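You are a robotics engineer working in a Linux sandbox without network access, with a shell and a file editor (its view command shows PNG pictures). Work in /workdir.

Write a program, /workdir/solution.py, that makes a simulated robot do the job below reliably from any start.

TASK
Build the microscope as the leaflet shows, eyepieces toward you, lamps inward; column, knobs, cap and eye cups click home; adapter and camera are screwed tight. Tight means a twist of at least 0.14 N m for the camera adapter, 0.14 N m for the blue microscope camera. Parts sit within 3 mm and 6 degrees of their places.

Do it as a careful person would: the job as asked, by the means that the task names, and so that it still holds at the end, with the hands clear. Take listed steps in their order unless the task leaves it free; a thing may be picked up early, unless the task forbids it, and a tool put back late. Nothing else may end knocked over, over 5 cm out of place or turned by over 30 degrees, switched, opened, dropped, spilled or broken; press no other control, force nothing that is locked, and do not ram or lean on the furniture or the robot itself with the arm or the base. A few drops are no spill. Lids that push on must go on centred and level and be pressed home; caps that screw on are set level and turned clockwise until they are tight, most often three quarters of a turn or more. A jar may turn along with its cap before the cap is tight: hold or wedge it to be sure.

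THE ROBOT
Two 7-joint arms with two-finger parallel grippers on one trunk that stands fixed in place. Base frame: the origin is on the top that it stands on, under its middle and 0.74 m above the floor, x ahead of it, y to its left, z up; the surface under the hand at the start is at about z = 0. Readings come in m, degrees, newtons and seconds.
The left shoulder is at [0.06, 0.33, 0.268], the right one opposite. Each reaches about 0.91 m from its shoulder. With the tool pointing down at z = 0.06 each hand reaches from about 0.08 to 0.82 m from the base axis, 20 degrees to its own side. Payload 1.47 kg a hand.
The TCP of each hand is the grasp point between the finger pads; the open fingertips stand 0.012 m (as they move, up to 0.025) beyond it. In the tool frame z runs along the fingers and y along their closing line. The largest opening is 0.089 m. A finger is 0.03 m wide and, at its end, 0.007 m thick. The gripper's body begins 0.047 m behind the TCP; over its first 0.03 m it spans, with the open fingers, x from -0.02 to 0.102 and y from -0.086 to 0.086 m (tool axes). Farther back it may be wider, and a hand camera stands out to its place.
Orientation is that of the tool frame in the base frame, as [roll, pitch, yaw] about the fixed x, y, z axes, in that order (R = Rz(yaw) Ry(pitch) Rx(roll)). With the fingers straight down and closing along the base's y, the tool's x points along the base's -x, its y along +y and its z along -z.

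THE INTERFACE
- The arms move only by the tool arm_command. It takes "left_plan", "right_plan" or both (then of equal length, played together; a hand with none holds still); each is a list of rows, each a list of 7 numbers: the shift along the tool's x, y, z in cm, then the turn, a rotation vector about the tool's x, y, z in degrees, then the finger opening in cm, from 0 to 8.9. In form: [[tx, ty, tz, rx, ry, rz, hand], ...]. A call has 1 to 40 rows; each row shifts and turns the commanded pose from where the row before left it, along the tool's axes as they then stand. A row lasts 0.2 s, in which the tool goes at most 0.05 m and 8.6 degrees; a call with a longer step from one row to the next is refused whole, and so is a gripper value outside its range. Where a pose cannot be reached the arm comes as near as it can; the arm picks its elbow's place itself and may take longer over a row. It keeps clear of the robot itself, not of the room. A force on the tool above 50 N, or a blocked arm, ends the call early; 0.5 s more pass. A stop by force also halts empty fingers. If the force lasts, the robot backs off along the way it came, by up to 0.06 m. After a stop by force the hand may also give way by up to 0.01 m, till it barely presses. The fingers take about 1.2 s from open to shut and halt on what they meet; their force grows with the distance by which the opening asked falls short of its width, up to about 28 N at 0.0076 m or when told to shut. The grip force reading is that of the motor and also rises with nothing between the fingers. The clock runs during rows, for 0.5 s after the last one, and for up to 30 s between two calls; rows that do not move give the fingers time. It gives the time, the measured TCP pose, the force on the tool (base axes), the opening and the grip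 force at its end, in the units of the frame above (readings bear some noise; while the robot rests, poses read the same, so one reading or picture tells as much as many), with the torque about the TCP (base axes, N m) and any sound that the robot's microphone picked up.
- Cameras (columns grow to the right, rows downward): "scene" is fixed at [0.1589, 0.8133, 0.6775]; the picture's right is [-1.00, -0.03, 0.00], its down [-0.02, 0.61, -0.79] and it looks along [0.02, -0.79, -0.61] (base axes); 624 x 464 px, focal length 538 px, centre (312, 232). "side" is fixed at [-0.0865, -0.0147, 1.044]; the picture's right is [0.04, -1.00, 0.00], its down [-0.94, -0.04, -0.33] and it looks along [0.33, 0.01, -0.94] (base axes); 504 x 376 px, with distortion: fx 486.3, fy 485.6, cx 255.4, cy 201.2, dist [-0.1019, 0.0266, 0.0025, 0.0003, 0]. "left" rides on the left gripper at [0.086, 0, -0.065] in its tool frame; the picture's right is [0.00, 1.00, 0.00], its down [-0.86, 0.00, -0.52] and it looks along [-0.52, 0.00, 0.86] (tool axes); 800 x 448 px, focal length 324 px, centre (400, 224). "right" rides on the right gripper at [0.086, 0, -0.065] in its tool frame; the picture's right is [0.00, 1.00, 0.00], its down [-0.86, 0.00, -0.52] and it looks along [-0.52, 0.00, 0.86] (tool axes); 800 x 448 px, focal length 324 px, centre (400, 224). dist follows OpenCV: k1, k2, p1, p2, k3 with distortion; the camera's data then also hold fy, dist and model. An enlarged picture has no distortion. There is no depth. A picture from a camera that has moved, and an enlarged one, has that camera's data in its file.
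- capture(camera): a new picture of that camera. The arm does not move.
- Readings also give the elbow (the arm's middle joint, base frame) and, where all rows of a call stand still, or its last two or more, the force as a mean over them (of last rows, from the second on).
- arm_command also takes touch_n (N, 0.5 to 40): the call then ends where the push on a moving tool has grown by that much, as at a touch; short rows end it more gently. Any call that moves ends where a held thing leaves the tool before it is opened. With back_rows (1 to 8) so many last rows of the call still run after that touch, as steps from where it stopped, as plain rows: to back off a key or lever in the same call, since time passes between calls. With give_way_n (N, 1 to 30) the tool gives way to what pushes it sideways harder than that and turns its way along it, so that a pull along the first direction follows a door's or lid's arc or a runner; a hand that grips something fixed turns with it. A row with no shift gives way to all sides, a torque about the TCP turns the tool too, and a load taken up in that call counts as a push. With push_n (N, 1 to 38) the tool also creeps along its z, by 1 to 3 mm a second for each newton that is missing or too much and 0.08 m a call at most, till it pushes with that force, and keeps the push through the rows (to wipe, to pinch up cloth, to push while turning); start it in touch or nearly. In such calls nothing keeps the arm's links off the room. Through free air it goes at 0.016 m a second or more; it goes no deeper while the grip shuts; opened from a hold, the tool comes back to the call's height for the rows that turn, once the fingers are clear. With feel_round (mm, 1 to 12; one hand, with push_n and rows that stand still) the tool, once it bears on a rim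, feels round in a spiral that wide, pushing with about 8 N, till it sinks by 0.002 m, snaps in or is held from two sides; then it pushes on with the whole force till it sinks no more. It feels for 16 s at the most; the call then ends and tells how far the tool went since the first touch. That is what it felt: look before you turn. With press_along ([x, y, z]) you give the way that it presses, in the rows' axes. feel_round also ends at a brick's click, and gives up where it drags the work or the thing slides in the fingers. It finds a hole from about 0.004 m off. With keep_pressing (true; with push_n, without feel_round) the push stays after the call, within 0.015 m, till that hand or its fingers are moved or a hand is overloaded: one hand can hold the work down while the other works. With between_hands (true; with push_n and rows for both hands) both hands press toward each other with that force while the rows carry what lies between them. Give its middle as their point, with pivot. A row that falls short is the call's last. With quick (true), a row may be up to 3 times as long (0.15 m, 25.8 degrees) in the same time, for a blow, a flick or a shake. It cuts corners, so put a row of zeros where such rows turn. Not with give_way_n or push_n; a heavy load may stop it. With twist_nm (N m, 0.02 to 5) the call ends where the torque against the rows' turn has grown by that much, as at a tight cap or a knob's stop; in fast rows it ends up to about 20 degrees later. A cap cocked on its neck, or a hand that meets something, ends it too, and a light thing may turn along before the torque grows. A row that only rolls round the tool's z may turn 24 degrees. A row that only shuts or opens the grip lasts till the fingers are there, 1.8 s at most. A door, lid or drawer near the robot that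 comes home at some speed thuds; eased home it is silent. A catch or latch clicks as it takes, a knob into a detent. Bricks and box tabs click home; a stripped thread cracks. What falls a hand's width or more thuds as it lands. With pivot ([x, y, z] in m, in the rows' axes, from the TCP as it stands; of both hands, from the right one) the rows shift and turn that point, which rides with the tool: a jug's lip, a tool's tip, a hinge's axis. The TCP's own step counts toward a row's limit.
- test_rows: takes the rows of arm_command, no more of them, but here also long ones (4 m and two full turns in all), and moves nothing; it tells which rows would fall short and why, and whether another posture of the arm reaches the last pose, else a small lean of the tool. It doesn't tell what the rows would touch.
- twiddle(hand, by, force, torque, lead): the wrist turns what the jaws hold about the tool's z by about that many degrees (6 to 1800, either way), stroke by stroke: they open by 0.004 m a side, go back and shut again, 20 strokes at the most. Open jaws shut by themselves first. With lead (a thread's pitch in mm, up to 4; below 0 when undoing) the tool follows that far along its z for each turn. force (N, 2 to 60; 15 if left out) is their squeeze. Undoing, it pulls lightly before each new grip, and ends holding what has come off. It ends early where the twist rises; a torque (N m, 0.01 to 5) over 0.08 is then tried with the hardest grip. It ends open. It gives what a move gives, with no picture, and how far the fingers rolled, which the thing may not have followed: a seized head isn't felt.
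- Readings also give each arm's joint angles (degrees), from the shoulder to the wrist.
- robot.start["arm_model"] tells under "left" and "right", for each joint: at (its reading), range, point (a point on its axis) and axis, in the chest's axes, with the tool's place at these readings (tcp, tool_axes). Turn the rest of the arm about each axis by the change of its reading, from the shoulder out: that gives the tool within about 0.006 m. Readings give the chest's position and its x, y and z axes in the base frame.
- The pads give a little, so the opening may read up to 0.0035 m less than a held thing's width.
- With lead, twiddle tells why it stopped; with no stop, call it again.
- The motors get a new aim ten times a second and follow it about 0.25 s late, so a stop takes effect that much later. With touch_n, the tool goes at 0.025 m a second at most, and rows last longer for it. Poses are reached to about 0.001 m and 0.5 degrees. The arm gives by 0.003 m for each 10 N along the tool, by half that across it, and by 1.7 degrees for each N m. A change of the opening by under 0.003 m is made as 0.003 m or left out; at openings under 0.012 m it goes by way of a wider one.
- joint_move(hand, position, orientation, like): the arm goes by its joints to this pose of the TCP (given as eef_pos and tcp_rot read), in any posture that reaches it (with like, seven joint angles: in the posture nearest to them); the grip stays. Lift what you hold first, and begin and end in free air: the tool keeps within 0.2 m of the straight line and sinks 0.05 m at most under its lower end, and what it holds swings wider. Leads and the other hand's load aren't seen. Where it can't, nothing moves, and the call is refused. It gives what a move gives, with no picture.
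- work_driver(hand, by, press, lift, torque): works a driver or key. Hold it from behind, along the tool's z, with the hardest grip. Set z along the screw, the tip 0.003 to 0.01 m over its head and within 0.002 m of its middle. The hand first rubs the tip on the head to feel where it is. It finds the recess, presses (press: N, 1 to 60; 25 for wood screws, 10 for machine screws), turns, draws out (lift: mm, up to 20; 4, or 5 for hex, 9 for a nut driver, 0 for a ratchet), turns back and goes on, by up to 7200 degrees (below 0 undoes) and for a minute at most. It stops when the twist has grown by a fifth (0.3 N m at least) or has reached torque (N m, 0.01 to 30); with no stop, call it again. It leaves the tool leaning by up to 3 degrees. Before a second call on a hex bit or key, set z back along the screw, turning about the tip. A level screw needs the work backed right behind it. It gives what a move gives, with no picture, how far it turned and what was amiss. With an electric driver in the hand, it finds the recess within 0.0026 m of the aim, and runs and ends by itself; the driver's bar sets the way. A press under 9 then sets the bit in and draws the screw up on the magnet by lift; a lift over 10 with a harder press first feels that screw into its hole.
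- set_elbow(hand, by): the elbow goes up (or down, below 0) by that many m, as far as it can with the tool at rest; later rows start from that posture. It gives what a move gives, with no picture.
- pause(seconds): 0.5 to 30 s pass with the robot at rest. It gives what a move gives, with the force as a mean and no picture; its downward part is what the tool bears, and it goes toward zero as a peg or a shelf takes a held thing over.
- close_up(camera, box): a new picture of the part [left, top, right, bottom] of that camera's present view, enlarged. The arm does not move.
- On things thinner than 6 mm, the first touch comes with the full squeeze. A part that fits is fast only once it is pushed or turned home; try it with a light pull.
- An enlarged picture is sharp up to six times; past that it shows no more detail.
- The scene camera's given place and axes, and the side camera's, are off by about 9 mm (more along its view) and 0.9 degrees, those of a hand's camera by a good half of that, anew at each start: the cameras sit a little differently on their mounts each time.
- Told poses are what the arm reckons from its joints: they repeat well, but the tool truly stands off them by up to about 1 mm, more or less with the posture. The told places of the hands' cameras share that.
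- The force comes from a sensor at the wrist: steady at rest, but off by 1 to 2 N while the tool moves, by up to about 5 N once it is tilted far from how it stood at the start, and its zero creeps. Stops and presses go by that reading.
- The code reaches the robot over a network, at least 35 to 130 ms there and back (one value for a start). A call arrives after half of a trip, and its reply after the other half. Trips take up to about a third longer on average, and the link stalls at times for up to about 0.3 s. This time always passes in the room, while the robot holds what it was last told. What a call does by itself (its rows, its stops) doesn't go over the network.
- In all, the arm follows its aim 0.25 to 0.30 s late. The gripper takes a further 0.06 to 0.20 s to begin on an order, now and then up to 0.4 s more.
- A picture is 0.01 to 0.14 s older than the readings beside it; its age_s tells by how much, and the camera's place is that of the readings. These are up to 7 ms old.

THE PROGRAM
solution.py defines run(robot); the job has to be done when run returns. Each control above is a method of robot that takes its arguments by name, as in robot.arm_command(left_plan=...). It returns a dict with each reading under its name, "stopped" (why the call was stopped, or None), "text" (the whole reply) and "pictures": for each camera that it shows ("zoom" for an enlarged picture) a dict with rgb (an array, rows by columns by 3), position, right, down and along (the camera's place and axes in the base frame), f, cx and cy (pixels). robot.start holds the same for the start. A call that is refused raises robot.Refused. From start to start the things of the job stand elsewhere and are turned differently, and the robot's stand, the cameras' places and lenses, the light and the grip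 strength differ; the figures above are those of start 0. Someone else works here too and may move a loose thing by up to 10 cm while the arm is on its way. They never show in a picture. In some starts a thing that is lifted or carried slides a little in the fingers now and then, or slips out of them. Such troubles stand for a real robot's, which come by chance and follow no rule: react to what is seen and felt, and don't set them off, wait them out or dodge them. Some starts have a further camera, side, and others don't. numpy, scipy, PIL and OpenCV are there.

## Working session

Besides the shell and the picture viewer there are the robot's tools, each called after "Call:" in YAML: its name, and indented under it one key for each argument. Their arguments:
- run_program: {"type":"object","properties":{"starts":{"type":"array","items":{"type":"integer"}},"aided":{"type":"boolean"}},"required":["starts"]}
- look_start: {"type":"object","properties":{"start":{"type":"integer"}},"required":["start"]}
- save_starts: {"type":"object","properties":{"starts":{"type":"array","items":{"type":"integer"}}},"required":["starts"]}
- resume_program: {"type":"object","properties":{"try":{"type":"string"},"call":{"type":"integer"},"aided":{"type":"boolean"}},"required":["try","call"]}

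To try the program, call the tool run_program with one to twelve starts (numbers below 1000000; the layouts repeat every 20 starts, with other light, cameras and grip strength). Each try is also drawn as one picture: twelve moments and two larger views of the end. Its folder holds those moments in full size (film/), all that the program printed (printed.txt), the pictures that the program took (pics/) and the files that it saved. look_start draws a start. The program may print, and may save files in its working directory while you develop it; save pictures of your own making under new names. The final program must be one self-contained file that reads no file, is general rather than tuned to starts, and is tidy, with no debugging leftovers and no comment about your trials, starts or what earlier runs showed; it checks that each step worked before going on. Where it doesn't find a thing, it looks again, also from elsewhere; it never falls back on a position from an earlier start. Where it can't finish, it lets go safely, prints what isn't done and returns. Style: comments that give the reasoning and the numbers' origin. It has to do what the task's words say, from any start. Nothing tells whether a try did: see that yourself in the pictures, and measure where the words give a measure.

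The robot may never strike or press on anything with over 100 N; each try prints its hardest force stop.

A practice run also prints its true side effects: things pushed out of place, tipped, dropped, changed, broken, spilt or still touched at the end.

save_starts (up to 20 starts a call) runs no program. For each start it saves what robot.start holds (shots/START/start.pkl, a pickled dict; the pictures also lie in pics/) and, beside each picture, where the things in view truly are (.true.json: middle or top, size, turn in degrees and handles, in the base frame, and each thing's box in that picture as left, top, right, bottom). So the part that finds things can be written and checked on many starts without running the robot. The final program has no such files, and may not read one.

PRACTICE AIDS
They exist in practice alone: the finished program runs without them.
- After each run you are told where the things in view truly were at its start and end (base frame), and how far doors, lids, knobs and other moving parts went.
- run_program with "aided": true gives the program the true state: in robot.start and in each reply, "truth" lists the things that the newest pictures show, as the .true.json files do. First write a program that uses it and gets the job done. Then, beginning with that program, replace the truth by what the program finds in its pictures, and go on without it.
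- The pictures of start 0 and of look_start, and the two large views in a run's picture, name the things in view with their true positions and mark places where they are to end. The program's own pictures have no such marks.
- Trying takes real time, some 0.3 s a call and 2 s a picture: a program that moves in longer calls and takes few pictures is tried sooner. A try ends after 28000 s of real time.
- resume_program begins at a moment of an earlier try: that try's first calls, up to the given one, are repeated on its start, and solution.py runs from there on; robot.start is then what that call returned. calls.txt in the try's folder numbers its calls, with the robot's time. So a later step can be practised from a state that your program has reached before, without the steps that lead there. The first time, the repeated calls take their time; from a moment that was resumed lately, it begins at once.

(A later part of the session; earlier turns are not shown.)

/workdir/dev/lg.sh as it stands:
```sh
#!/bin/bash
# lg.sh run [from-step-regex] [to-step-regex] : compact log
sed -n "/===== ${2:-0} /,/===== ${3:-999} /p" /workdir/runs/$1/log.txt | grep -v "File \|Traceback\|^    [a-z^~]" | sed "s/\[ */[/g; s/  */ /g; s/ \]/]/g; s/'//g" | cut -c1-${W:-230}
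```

```bash
cd /workdir; python3 dev/ev.py 037; cat /tmp/a.txt
```

```text
## 037_start1
0@60: l stopped in row 4 (left hand): the held thing left the tool; the commanded pose is now the 
0@60: The stage plate: it slipped in the fingers.
1@137: hold 0.79/0.91 [-2.1  0.   1.9 -0.1  0.1  0. ]
1@148: search 5 calls [0.2 -0.3 11.2]->[-1. -1. -0.3]
4@214: hold 0.4/0.87 [-2.1 -0.   0.1 -0.   4.7  0.1]
4@222: search 2 calls [-0.6 0.1 154.1]->[0.3 0.5 0.5]
5@272: search 27 calls [-0.1 -0.1 111.1]->[-0.1 1. 94.1]
5@272: The focus arm: it sticks 94 mm short of home.
5@292: The focus arm: it sits 3.7 mm and 1 degrees off.
5@340: search 27 calls [0.6 0. 112.4]->[-1.3 1. 2.6]
5@340: The focus arm: it sticks 3 mm short of home.
5@348: hold 0.12/0.9 [ 0.9 -0.  10.7 -0.  -3.   0. ]
5@360: The focus arm: it sits 4.4 mm and 1 degrees off.
5@388: search 7 calls [0.2 -0. 112.8]->[-0.7 0.6 1.5]
6@409: hold 0.48/0.99 [-0.6 -0.   2.3  0.  -3.  -0. ]
7@434: hold 0.58/0.91 [-1.6 -0.   1.8  0.  -2.3 -0. ]
8@519: l 0.0005, 0.0007, -0.0054], heard: snap, stopped in row 3 (left hand): it sank and bears aga
8@519: search 26 calls [-0. -0.1 9.8]->[0.1 1.4 1.8]
9@548: search 5 calls [0.6 0.2 19.8]->[-0.6 -0.1 0.2]
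10@567: hold 0.54/0.57 [-0.3  0.  -0.2  0.  -0.1 -0. ]
10@602: search 29 calls [-0.1 -0.2 19.6]->[-15.8 5.7 8.7]
10@602: The right lamp: it sticks 9 mm short of home.
10@610: hold 0.17/0.29 [-0.6  0.6 14.  -0.3 -0.3  0. ]
10@632: The right lamp: it has fallen out of its place.
10@644: The right lamp: it isnt where it was seen.
10@784: refused
10@818: search 29 calls [-0.3 0.3 20.9]->[1.4 1. 20.6]
10@825: The right lamp: it isnt where it was seen.
log(=====,i,seat.name,real@826: FAILED right lamp Failure("the right lamp couldnt be fitted in 8 tries")
## 037_start10
3@129: hold 0.72/0.88 [-0.   0.   2.8  0.1  0.1  0. ]
4@164: search 2 calls [0.2 0.1 154.5]->[1.2 -0.4 -0.5]
5@192: search 5 calls [0.6 -0.4 112.1]->[0.4 -0. 1.]
7@236: hold 0.65/0.97 [-1.5  0.   1.1 -0.  -2.  -0. ]
10@339: hold 0.46/0.49 [-0.2 -0.1  0.1  0.1 -0.4 -0. ]
10@371: r 0.0039, -0.0064, -0.0195], stopped in row 3 (right hand): it sank and bears again, or is h
10@371: search 26 calls [-0.3 0.2 20.4]->[7.8 5.3 -4.8]
10@386: The right lamp: it has fallen out of its place.
10@400: hold 0.37/0.43 [ 0.2 -0.1  0.4  0.  -0.5 -0. ]
10@411: search 9 calls [-0.4 -0.1 22.7]->[-0.7 0.9 -2.2]
10@418: The right lamp: it isnt where it was seen.
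10@446: refused
10@462: The right lamp: it isnt where it was seen.
10@483: hold 0.49/0.8 [-2.3  0.   1.2 -0.   2.9  0. ]
10@492: The right lamp: theres no room to take it or to set it in.
log(=====,i,seat.name,real@492: FAILED right lamp Failure("the right lamp couldnt be fitted in 8 tries")
## 037_start12
3@140: search 5 calls [-0.2 -0.6 27.8]->[-1.7 -1. 2.2]
4@167: search 2 calls [0.4 -0.1 154.6]->[0.2 0.2 -0.2]
5@195: search 5 calls [-0.5 -0. 112.]->[-0.2 0.2 0.6]
6@214: hold 0.61/0.95 [-1.4  0.   1.2 -0.  -2.2 -0. ]
7@238: hold 0.48/0.88 [-1.2 -0.1  1.6  0.  -2.7 -0. ]
9@328: search 5 calls [0.5 0.1 20.]->[-0.2 -0.2 -0.]
18@836: search 13 calls [-0.2 0.2 8.4]->[-0.4 -0.4 1.]
18@913: done [snap, snap, snap, snap, snap, snap] []
## 037_start2
1@80: hold 0.72/0.9 [-2.2 -0.3  3.3  0.2 -0.8 -0.1]
1@112: l 0.0005, 0.0003, -0.0066], stopped in row 3 (left hand): it sank and bears again, or is hel
1@112: search 26 calls [-0.2 -0.6 11.4]->[-1. -0.4 -0.5]
2@160: l 0.0009, 0.0012, -0.0073], stopped in row 3 (left hand): it sank and bears again, or is hel
2@160: search 26 calls [-0.5 -0.5 10.4]->[0.2 1.2 0.8]
3@177: hold 0.7/0.8 [-1.4  0.1 -0.7  0.3 -0.1 -0.1]
4@211: search 2 calls [-0.4 -0.1 154.3]->[-0.9 -0.8 -0.1]
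5@262: search 28 calls [0.2 1.1 111.6]->[-1.2 1.9 2.2]
5@262: The focus arm: it sticks 2 mm short of home.
5@279: search 3 calls [-0.5 0.2 111.8]->[-0. 0.6 76.1]
5@279: The focus arm: it sticks 76 mm short of home.
5@315: search 3 calls [-0.3 0.1 111.3]->[0.4 0.3 76.4]
5@315: The focus arm: it sticks 76 mm short of home.
5@336: search 7 calls [0.3 0.2 111.8]->[0.3 0.4 91.7]
5@336: The focus arm: it sticks 92 mm short of home.
5@363: hold 0.37/0.89 [ 0.3 -0.   4.3 -0.  -2.2 -0. ]
5@376: search 7 calls [0.1 -1.1 112.1]->[-0.2 -0.1 95.6]
5@376: The focus arm: it sticks 96 mm short of home.
5@393: search 3 calls [-0. 0.2 112.1]->[0.7 0.3 5.6]
5@393: The focus arm: it sticks 6 mm short of home.
5@394: l heard: pop]
5@420: hold 0.91/0.91 [-1.3  0.1 -0.1 -0.   0.3  0.3]
5@428: search 2 calls [0.2 0. 112.4]->[-0.5 0.4 -0.6]
6@452: hold 0.7/0.98 [-1.   0.   1.6 -0.  -1.6 -0. ]
8@529: hold 0.67/0.99 [ 0.3  0.  -1.8  0.2  5.8 -0.2]
8@561: l 0.0032, -0.0005, -0.0071], stopped in row 3 (left hand): it sank and bears again, or is he
8@562: search 27 calls [0.3 -0.4 12.4]->[4.8 0.2 3.4]
10@606: hold 0.44/0.52 [-0.2  0.  -0.1  0.  -0.2 -0. ]
10@638: r 0.0026, -0.009, -0.045], stopped in row 3 (right hand): it sank and bears again, or is hel
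10@638: search 26 calls [-0.2 -0. 20.3]->[14.3 1.2 -30.4]
11@686: search 2 calls [0.2 0.4 34.9]->[-0.2 0.4 0.7]
16@994: r heard: pop]
16@1042: refused
16@1047: The right eyepiece: the head isnt where it was.
16@1050: refused
16@1057: The right eyepiece: no free way for the left hand.
16@1100: r heard: pop]
16@1114: refused
16@1119: The right eyepiece: the head isnt where it was.
16@1122: refused
16@1129: The right eyepiece: no free way for the left hand.
16@1185: refused
16@1192: The right eyepiece: no free way for the left hand.
16@1227: refused
16@1234: The right eyepiece: no free way for the left hand.
16@1237: hold 0.78/0.89 [-1.2 -0.   2.4  0.  -0.8  0. ]
16@1290: refused
16@1297: The right eyepiece: no free way for the left hand.
16@1323: r heard: pop]
16@1332: refused
16@1339: The right eyepiece: no free way for the left hand.
16@1342: hold 0.79/0.93 [-1.1 -0.   2.7 -0.  -1.1 -0. ]
16@1350: search 2 calls [0.1 0.3 24.8]->[0.6 0.4 -0.3]
log(=====,i,seat.name,real@1352: FAILED right eyepiece Failure("the right eyepiece couldnt be fitted in 8 tries")
left knob FAIL(330,50)90b: | 0b:r15>0 l0 | 89b:l14>90 l59>0 l0 | 0:l0 | FAIL(333,77)0b: | FAIL(332,51)0b: | 54b:l26>0 l0 | 89:l29>90 l59>0 l0 | FAIL(322,68)0b: | 0:l0 111s
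right clip FAIL(225,289)89:S S S S  | 89b:S l60>0 l24 | FAIL(200,335)90: | FAIL(342,113)90b:S S S S  | FAIL(306,209)89: | FAIL(147,202)89:S S S S  | FAIL(255,229)179: | FAIL(320,119)179b:S S S l29>90  | FAIL(221,214)89:S S S S  | 89b:S l45>0 l24 1227s
left lamp 91:S l31>0 r0 | 74b:l29>0 l0 | 74:S l14>0 r0 | 74:S r0>0 l0 | 91b:l46>0 r0 | FAIL(299,-19)89: | FAIL(196,50)79b:S S S S  | FAIL(250,-190)74: | 89b:r0>90 l30>0 l0 | FAIL(273,-123)74: 60s
```

```bash
cd /workdir; for s in 10 12 1 2; do echo "#### $s"; grep MOUNT runs/037_start$s/log.txt; W=190 bash dev/lg.sh 037_start$s 9 11 | grep "=====\|SEE\|HOLD\|CREEP\| off \|CHOSE\|FIT" | head -32; done
```

```text
#### 10
30 MOUNT [4.83, -1.36, -1.38, 0.45, 0.03, 0.27] 0.87
43 MOUNT [-6.28, -1.56, 1.89, 0.55, -0.07, -0.2] 0.87
298 ===== 9 left lamp real 810
298 CHOSE right lean 0/0 w 20 yaw 90 to 90 0.3s
302 SEE spot lamp [302] True met [0.85] moved [0.3 0.5 0.1 0.7 -0. 0.1] at [271.4 -148.1 4.1 0.5 -0.6 90.2]
304 SEE spot lamp [304] True met [0.96] moved [-0. 0.3 0.1 0.5 0. 0.2] at [271.4 -147.8 4.2 0.9 -1. 90.4]
304 SEE spot lamp [302, 304] True met [0.89] moved [0. 0.5 0.3 0.1 0. -0.1] at [271.4 -147.4 4.5 1. -1. 90.3]
310 SEE base [310] True met [0.93] moved [-0.3 -0.6 1. -0.1 -0. 0.2] at [259.3 90.2 23.6 0. -0.1 0.1]
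313 SEE base [310, 313] True met [0.9] moved [0. 0.2 0.6 -0. -0. -0.1] at [259.3 90.4 24.3 -0. -0.1 0.]
313 HOLD 313 [0.87] moved [-0.4 -0. -0.1 0. -0.2 -0.]
319 CREEP [0. -0.2 0.] -> [0.1 0.4 0.] -0.1 p [253.3 152.6 118.8] F [0. 0.2 -0.1]
319 in off [0.1 0.1 19.9]
320 out off [-0.2 0. 0.2]
323 SEE base [323] True met [0.94] moved [0. -0.2 -0.2 0. -0. 0.1] at [259.4 90.3 24.1 -0. -0.1 0.1]
323 SEE spot lamp [323] True met [0.79, 0.22, 0.26, 0.29, 0.68] moved [0. 0.3 0.5 0.1 -1. -0.4] at [253.1 158.5 24.7 0.8 -0.7 89.7]
323 FIT None [0.2 0.2 0.7 0.1 -0.9 -0.4] 
323 ===== 10 right lamp real 868
323 CHOSE right lean 0/0 w 20 yaw 91 to -90 0.1s
328 SEE spot lamp [328] True met [0.84, 0.24, 0.22, 0.34, 0.84] moved [0.1 0.4 0.2 0.7 -0.1 -1.1] at [271.4 -214.3 4.2 0.5 -0.6 90.4]
330 SEE spot lamp [330] True met [0.96] moved [0.2 0.4 0.2 0.5 0.1 0.1] at [271.6 -214. 4.3 0.9 -1. 90.5]
330 SEE spot lamp [328, 330] True met [0.89] moved [-0.2 0.4 0.2 0.1 0.1 -0.7] at [271.4 -213.6 4.5 1.1 -0.9 89.8]
336 SEE base [336] True met [0.89] moved [-0.3 0.9 0.3 0. 0. -0.] at [259.2 91.2 24.4 0. -0.1 0.1]
339 SEE base [336, 339] True met [0.89] moved [-0. 0.1 -0.3 0. 0. -0.1] at [259.3 91.3 24.2 0.1 -0.1 -0.]
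339 HOLD 339 [0.46, 0.49, 0.44, 0.37, 0.33, 0.45, 0.36, 0.33, 0.31, 0.45, 0.46, 0.47, 0.38] moved [-0.2 -0.1 0.1 0.1 -0.4 -0.]
345 CREEP [-0.1 0.1 0.] -> [0.2 0.2 0.] 0.4 p [253.2 29.4 119.4] F [0.2 -0.1 -0.4]
345 in off [-0.3 0.2 20.4]
349 CREEP [-0.8 -2.1 -0.] -> [-0.1 -0.1 -0.] -0.1 p [253.1 30.6 118.8] F [0. 0.2 -0.6]
353 CREEP [-0.2 1.8 0.] -> [-0.6 0.1 -0.] 0.0 p [252.6 28.2 118.9] F [0.2 0.3 -0.5]
357 CREEP [0.8 -1.7 -0.] -> [0.5 -0.1 0.] -0.7 p [252.6 30. 118.2] F [0.3 0. -0.3]
361 CREEP [-1.8 0.7 -0.] -> [0.1 0.2 0.] -1.1 p [254.4 29. 117.8] F [0.1 0.1 -0.6]
365 CREEP [1.9 0.3 0.] -> [0.6 -0.3 0.] -0.3 p [252.7 28.5 118.6] F [0.1 -0.1 -0.7]
369 CREEP [-1.9 -1.2 -0.] -> [0.3 -0.8 -0.] 0.1 p [254.6 29.3 119.] F [-0.1 0.2 -0.7]
371 out off [7.8 5.3 -4.8]
374 SEE base [374] True met [0.88] moved [-0.1 -0.3 0.1 -0. -0. -0.] at [259.2 91. 24.3 0.1 -0.1 -0.]
#### 12
30 MOUNT [2.57, -1.16, 10.07, 0.14, 0.03, -0.1] 0.87
43 MOUNT [2.79, 3.28, 4.66, -0.08, -0.14, -0.2] 0.87
302 ===== 9 left lamp real 852
302 CHOSE right lean 0/0 w 20 yaw 89 to 90 0.2s
306 SEE spot lamp [306] True met [0.88] moved [-0.1 1. 0.4 0.7 -0. 1.3] at [272.5 -148. 4.4 0.5 -0.6 90.1]
308 SEE spot lamp [308] True met [0.97] moved [-0.5 0.2 0.2 0.3 0.1 0.1] at [272. -147.8 4.5 0.8 -0.8 90.2]
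308 SEE spot lamp [306, 308] True met [0.9] moved [0.4 0.2 0.2 -0.1 -0.2 0.9] at [272.4 -147.6 4.8 0.6 -0.9 91.1]
314 SEE base [314] True met [0.95] moved [-0. -0.1 1.1 -0.1 -0. 0.2] at [260.6 89.8 24.2 -0.1 -0. 0.1]
317 SEE base [314, 317] True met [0.92] moved [-0. 0.2 0.4 -0.1 0. 0.] at [260.6 89.9 24.6 -0.1 -0. 0.1]
317 HOLD 317 [0.88] moved [-0.2 -0.1 0.2 0.1 0. -0.]
323 CREEP [0.2 -0.3 0.] -> [-0.1 0.2 -0.] -0.0 p [254.3 152.1 120.5] F [0. 0.3 0.]
323 in off [0.5 0.1 20.]
327 CREEP [0.6 0.9 -0.] -> [0.5 0. 0.] 0.4 p [254.8 150.8 120.4] F [0.1 0.4 -0.3]
328 out off [-0.2 -0.2 -0.]
331 SEE base [331] True met [0.95] moved [-0.1 0.1 -0. 0. -0. 0.] at [260.5 90. 24.6 -0.1 -0.1 0.1]
331 SEE spot lamp [331] True met [0.81, 0.24, 0.22, 0.28, 0.76] moved [0.4 0.5 0.4 0.1 -0.7 -0.2] at [254.4 158. 24.8 0.4 -0.4 89.9]
331 FIT None [-0. 0. 0.4 0.1 -0.6 -0.2] 
331 ===== 10 right lamp real 914
331 CHOSE right lean 0/0 w 20 yaw 88 to -90 0.1s
336 SEE spot lamp [336] True met [0.84, 0.24, 0.21, 0.36, 0.84] moved [-0.7 0.9 0.2 0.8 -0.1 2.4] at [272.1 -214.1 4.2 0.6 -0.6 90.1]
338 SEE spot lamp [338] True met [0.97] moved [-0.2 0.3 0.2 0.3 0.1 0.1] at [271.9 -213.8 4.4 0.9 -0.8 90.2]
338 SEE spot lamp [336, 338] True met [0.9] moved [0.1 0.1 0.1 -0. -0. -0.] at [272. -213.7 4.5 0.8 -0.8 90.2]
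344 SEE base [344] True met [0.93] moved [-0.1 0.1 -0. 0. 0. -0.] at [260.4 90.1 24.6 -0.1 -0.1 0.1]
347 SEE base [344, 347] True met [0.92] moved [-0. 0.1 -0.2 0. -0. 0.1] at [260.3 90.2 24.5 -0.1 -0.1 0.2]
347 HOLD 347 [0.93] moved [-0.2 -0. -0.1 0.2 0. -0.]
353 CREEP [-0.1 -0.3 0.] -> [0.2 -0.3 0.] 0.2 p [254.6 28.5 119.5] F [-0.3 0.3 0.]
353 in off [-0. 0.4 20.2]
354 out off [-1.1 0.3 -0.4]
357 SEE base [357] True met [0.96] moved [0. 0.2 -0. -0. -0. -0.1] at [260.5 90.5 24.5 -0.1 -0.1 0.]
357 SEE spot lamp [357] True met [0.82, 0.26, 0.26, 0.56, 0.75] moved [0.9 -0.1 0.1 -0.1 0. 0.3] at [254.6 22.3 24.7 -0.1 -0. -89.3]
357 FIT None [0.2 0.1 0.1 -0.1 0. 0.7] 
357 ===== 11 objective real 979
#### 1
30 MOUNT [0.68, 4.76, 0.29, -0.38, 0.38, -0.49] 0.83
43 MOUNT [3.8, -0.5, -0.98, 0.35, 0.55, 0.15] 0.82
522 ===== 9 left lamp real 1532
522 CHOSE right lean 0/0 w 20 yaw 92 to 90 0.3s
526 SEE spot lamp [526] True met [0.84, 0.24, 0.28, 0.3, 0.84] moved [0.1 0.7 0.4 0.7 -0.1 -1.4] at [272.8 -147.8 4.4 0.5 -0.6 90.2]
528 SEE spot lamp [528] True met [0.93] moved [-0.1 0.3 0.3 0.2 0.1 0.] at [272.7 -147.5 4.7 0.7 -0.8 90.2]
528 SEE spot lamp [526, 528] True met [0.89] moved [0. 0.2 0.1 0. -0. -0.1] at [272.7 -147.4 4.8 0.7 -0.8 90.2]
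534 SEE base [534] True met [0.91] moved [0.4 -0.4 1. -0.1 -0. 0.2] at [260.4 90.1 22.3 0. -0.1 0.1]
537 SEE base [534, 537] True met [0.83, 0.51, 0.29, 0.52, 0.57] moved [0.1 0.8 2. -0.1 -0.1 -0.1] at [260.3 90.8 24.4 -0.1 -0.2 -0.]
537 HOLD 537 [0.74, 0.95] moved [-0.2 -0. 0.5 0.5 -0.3 -0.1]
543 CREEP [0.4 -0.5 0.] -> [-0.2 0.4 -0.] -0.2 p [253.8 153.3 119.6] F [-0.2 0.9 -0.2]
543 in off [0.6 0.2 19.8]
547 CREEP [0.3 0.9 0.] -> [-0.1 -0.2 -0.] -0.4 p [253.7 151.8 118.7] F [-0.2 0.8 -0.5]
548 out off [-0.6 -0.1 0.2]
551 SEE base [551] True met [0.92] moved [-0.1 -0.3 0.2 0. 0. 0.2] at [260.5 90.6 24.6 -0. -0.2 0.1]
551 SEE spot lamp [551] True met [0.83, 0.25, 0.21, 0.31, 0.72] moved [0.1 0.1 0.7 0.1 -1.2 -0.2] at [254.2 158.2 25.1 0.8 -0.9 89.8]
551 FIT None [-0.3 0.1 0.5 0.1 -1.2 -0.3] 
551 ===== 10 right lamp real 1587
551 CHOSE right lean 0/0 w 20 yaw 91 to -90 0.1s
556 SEE spot lamp [556] True met [0.85, 0.24, 0.26, 0.28, 0.84] moved [-0.1 0.5 0.3 0.7 -0.1 -0.3] at [272.9 -213.8 4.3 0.5 -0.7 90.3]
558 SEE spot lamp [558] True met [0.95] moved [-0.5 0. 0.2 0.3 0.1 -0.1] at [272.4 -213.7 4.6 0.8 -0.8 90.2]
558 SEE spot lamp [556, 558] True met [0.9] moved [0.2 0.5 0.4 -0. -0.1 0.9] at [272.6 -213.2 5. 0.8 -0.8 91.1]
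564 SEE base [564] True met [0.95] moved [-0.2 0.7 0.3 0. 0. -0.1] at [260.3 91.2 25. -0. -0.2 0.1]
567 SEE base [564, 567] True met [0.9] moved [0. -0. 0.1 0. 0. -0.] at [260.3 91.2 25.1 0. -0.2 0.1]
567 HOLD 567 [0.54, 0.57, 0.34, 0.31, 0.19, 0.45, 0.42, 0.33, 0.21, 0.48, 0.34, 0.38, 0.44] moved [-0.3 0. -0.2 0. -0.1 -0.]
573 CREEP [-0.4 -0.3 -0.] -> [-0.3 -0.2 -0.] -0.4 p [253.9 28.7 119.7] F [-0.1 0.9 -0.2]
573 in off [-0.1 -0.2 19.6]
577 CREEP [-0.1 -1.1 -0.] -> [0.1 -0.3 0.] 0.1 p [254. 29.7 119.3] F [-0.2 0.9 -0.2]
581 CREEP [0.1 2.5 0.] -> [0.1 -0.1 0.] 0.7 p [254. 27.3 119.9] F [0.1 0.7 -0.1]
585 CREEP [0.6 -1.8 0.] -> [0.2 -0.9 0.] -0.1 p [253. 28.4 119.1] F [-0.3 1.4 -0.1]
589 CREEP [-2.3 0.9 -0.] -> [-0.5 0.1 -0.] 0.6 p [254.5 28.2 119.8] F [-0.1 0.8 -0.2]
593 CREEP [1.7 0.4 0.] -> [0.7 -0.3 0.] 0.0 p [253.5 27.7 119.2] F [0.1 0.8 -0.1]
597 CREEP [-2.3 -1.6 -0.] -> [0.8 -0.3 0.] 0.6 p [255.8 29.1 119.8] F [-0.1 1.1 -0.4]
602 out off [-15.8 5.7 8.7]
#### 2
30 MOUNT [0.06, -3.11, -0.88, -0.02, -0.21, 0.04] 0.85
43 MOUNT [1.65, 6.32, -12.64, 0.92, 0.32, 0.11] 0.73
565 ===== 9 left lamp real 1605
565 CHOSE right lean 0/0 w 20 yaw 92 to 90 0.2s
569 SEE spot lamp [569] True met [0.85, 0.18, 0.29, 0.57, 0.38] moved [-0.3 0.8 0.3 0.6 -0. -1.6] at [271.8 -149.2 4.3 0.5 -0.5 90.1]
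571 SEE spot lamp [571] True met [0.96] moved [-0.1 0.7 0.1 0.5 0.1 0.1] at [271.7 -148.6 4.5 0.9 -0.9 90.2]
571 SEE spot lamp [569, 571] True met [0.89] moved [0. 0.2 0.1 0.1 0. 0.] at [271.7 -148.4 4.6 1. -1. 90.2]
577 SEE base [577] True met [0.76, 0.65, 0.42, 0.22, 0.37] moved [-0.2 -1.4 0.8 -0. -0. -0.1] at [260.3 88.7 21. 0. -0.4 -0.2]
580 SEE base [577, 580] True met [0.92] moved [0.1 1.2 2.3 -0.1 -0. 0.1] at [260.5 89.8 23.4 -0.1 -0.4 -0.1]
580 HOLD 580 [0.82, 0.89, 0.45, 0.45, 0.47, 0.7, 0.51, 0.36, 0.28, 0.75, 0.46, 0.47, 0.47] moved [-0.1 -0.1 0.1 0.2 -0. -0.]
586 CREEP [0.1 -0.1 0.] -> [0.9 -0.3 0.] 0.4 p [255. 151.9 119.3] F [-0.1 -0.3 0.2]
586 in off [-0.1 -1.1 20.4]
587 out off [0.2 -0.3 0.8]
590 SEE base [590] True met [0.93] moved [-0.2 -0.1 0.2 -0. 0. 0.] at [260.3 89.7 23.7 -0.1 -0.4 -0.1]
590 SEE spot lamp [590] True met [0.77, 0.3, 0.22, 0.33, 0.63] moved [-0. 0.4 0.4 0.5 -0.3 -0.4] at [254.5 157.9 23.7 0.2 -0.1 89.4]
590 FIT None [0.2 -0.1 0.2 0.4 -0.3 -0.5] 
590 ===== 10 right lamp real 1658
590 CHOSE right lean 0/0 w 20 yaw 91 to -90 0.1s
595 SEE spot lamp [595] True met [0.85, 0.24, 0.27, 0.54, 0.32] moved [-0.8 1.1 0.3 0.7 -0. -0.8] at [271.8 -215. 4.3 0.5 -0.6 89.8]
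597 SEE spot lamp [597] True met [0.95] moved [0. 0.2 0.2 0.5 0. 0.2] at [271.8 -214.8 4.5 1. -0.9 90.]
597 SEE spot lamp [595, 597] True met [0.89] moved [-0.1 0.6 0.4 0.1 0. -0.2] at [271.7 -214.2 4.8 1. -1. 89.8]
603 SEE base [603] True met [0.89] moved [-0.3 1.2 0.2 0. 0. -0.1] at [260.1 90.9 24. -0. -0.4 -0.2]
606 SEE base [603, 606] True met [0.85] moved [-0. -0.1 0.3 0. -0. -0.1] at [260.2 90.8 24.4 -0. -0.4 -0.3]
606 HOLD 606 [0.44, 0.48, 0.31, 0.24, 0.21, 0.52, 0.39, 0.23, 0.22, 0.5, 0.31, 0.32, 0.33] moved [-0.2 0. -0.1 0. -0.2 -0.]
612 CREEP [0.8 -0.3 0.] -> [-0. -0. -0.] 0.3 p [253.2 29. 119.8] F [0. -0.4 0.3]
612 in off [-0.2 -0. 20.3]
616 CREEP [0.3 -1.4 0.] -> [0.1 -0.5 0.] -0.4 p [253.3 29.8 118.9] F [0. -0.2 0.2]
620 CREEP [0. 2.5 -0.] -> [-0.1 0. -0.] 0.1 p [253.1 27.7 119.4] F [0.1 -0.2 0.3]
624 CREEP [1.2 -1.6 0.] -> [0.2 -0.8 0.] -0.1 p [252.3 28.9 119.2] F [0.2 -0.3 0.1]
628 CREEP [-2. 1.4 -0.] -> [0.2 0.1 0.] 0.9 p [254.5 28.4 120.2] F [0. -0.3 0.]
632 CREEP [2.3 0. 0.] -> [0.2 -0.3 0.] -0.4 p [252.3 28.1 118.9] F [0. -0.3 0.1]
636 CREEP [-2.1 -0.7 -0.] -> [-0.3 0.3 -0.] -0.2 p [254. 29.9 119.1] F [0. -0.4 0.1]
638 out off [14.3 1.2 -30.4]
641 SEE base [641] True met [0.87] moved [-0.2 0.1 -0.2 -0. 0. -0.1] at [260.1 90.9 24.1 -0. -0.4 -0.4]
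```

```bash
cd /workdir; cat dev/v.py
```

```text
"""v.py run n1 n2 ... : overlay of the fits on these shots"""
exec(open('/workdir/dev/off.py').read())
a=sys.argv[1:]; ims=[]; raw='raw' in a; crop='crop' in a
for x in a:
    if x in('raw','crop'): continue
    if not x.isdigit(): run=x; continue
    for s in shots_of(run,lambda n,m:n==int(x)):
        fits=dict(s.m['fits']); im=overlay(s,[] if raw else [(KINDS[k].model,p) for k,p in fits.items()],[(KINDS[k].model,p) for k,p in s.m['things'] if not(k in fits and norm(p[:3,3]-fits[k][:3,3])<15)]); ims.append(im[:,130:670] if crop else im)
sheet(ims,cols=3 if crop else 2)
```

```bash
cd /workdir; ls; ls runs | tail -8; wc -l src/*.py; cat dev/v.py
```

```text
__pycache__
dev
pics
runs
shots
solution.py
src
src_030
src_031
src_035
src_037
start0
tmp_list.py
033_start7
034_start7
035_start7
036_start7
037_start1
037_start10
037_start12
037_start2
    85 src/p1_frames.py
   235 src/p2_shapes.py
   163 src/p3_kit.py
   271 src/p4_arm.py
   143 src/p5_vision.py
   138 src/p6_search.py
   283 src/p7_bench.py
   783 src/p8_job.py
  2101 total
"""v.py run n1 n2 ... : overlay of the fits on these shots"""
exec(open('/workdir/dev/off.py').read())
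a=sys.argv[1:]; ims=[]; raw='raw' in a; crop='crop' in a
for x in a:
    if x in('raw','crop'): continue
    if not x.isdigit(): run=x; continue
    for s in shots_of(run,lambda n,m:n==int(x)):
        fits=dict(s.m['fits']); im=overlay(s,[] if raw else [(KINDS[k].model,p) for k,p in fits.items()],[(KINDS[k].model,p) for k,p in s.m['things'] if not(k in fits and norm(p[:3,3]-fits[k][:3,3])<15)]); ims.append(im[:,130:670] if crop else im)
sheet(ims,cols=3 if crop else 2)
```

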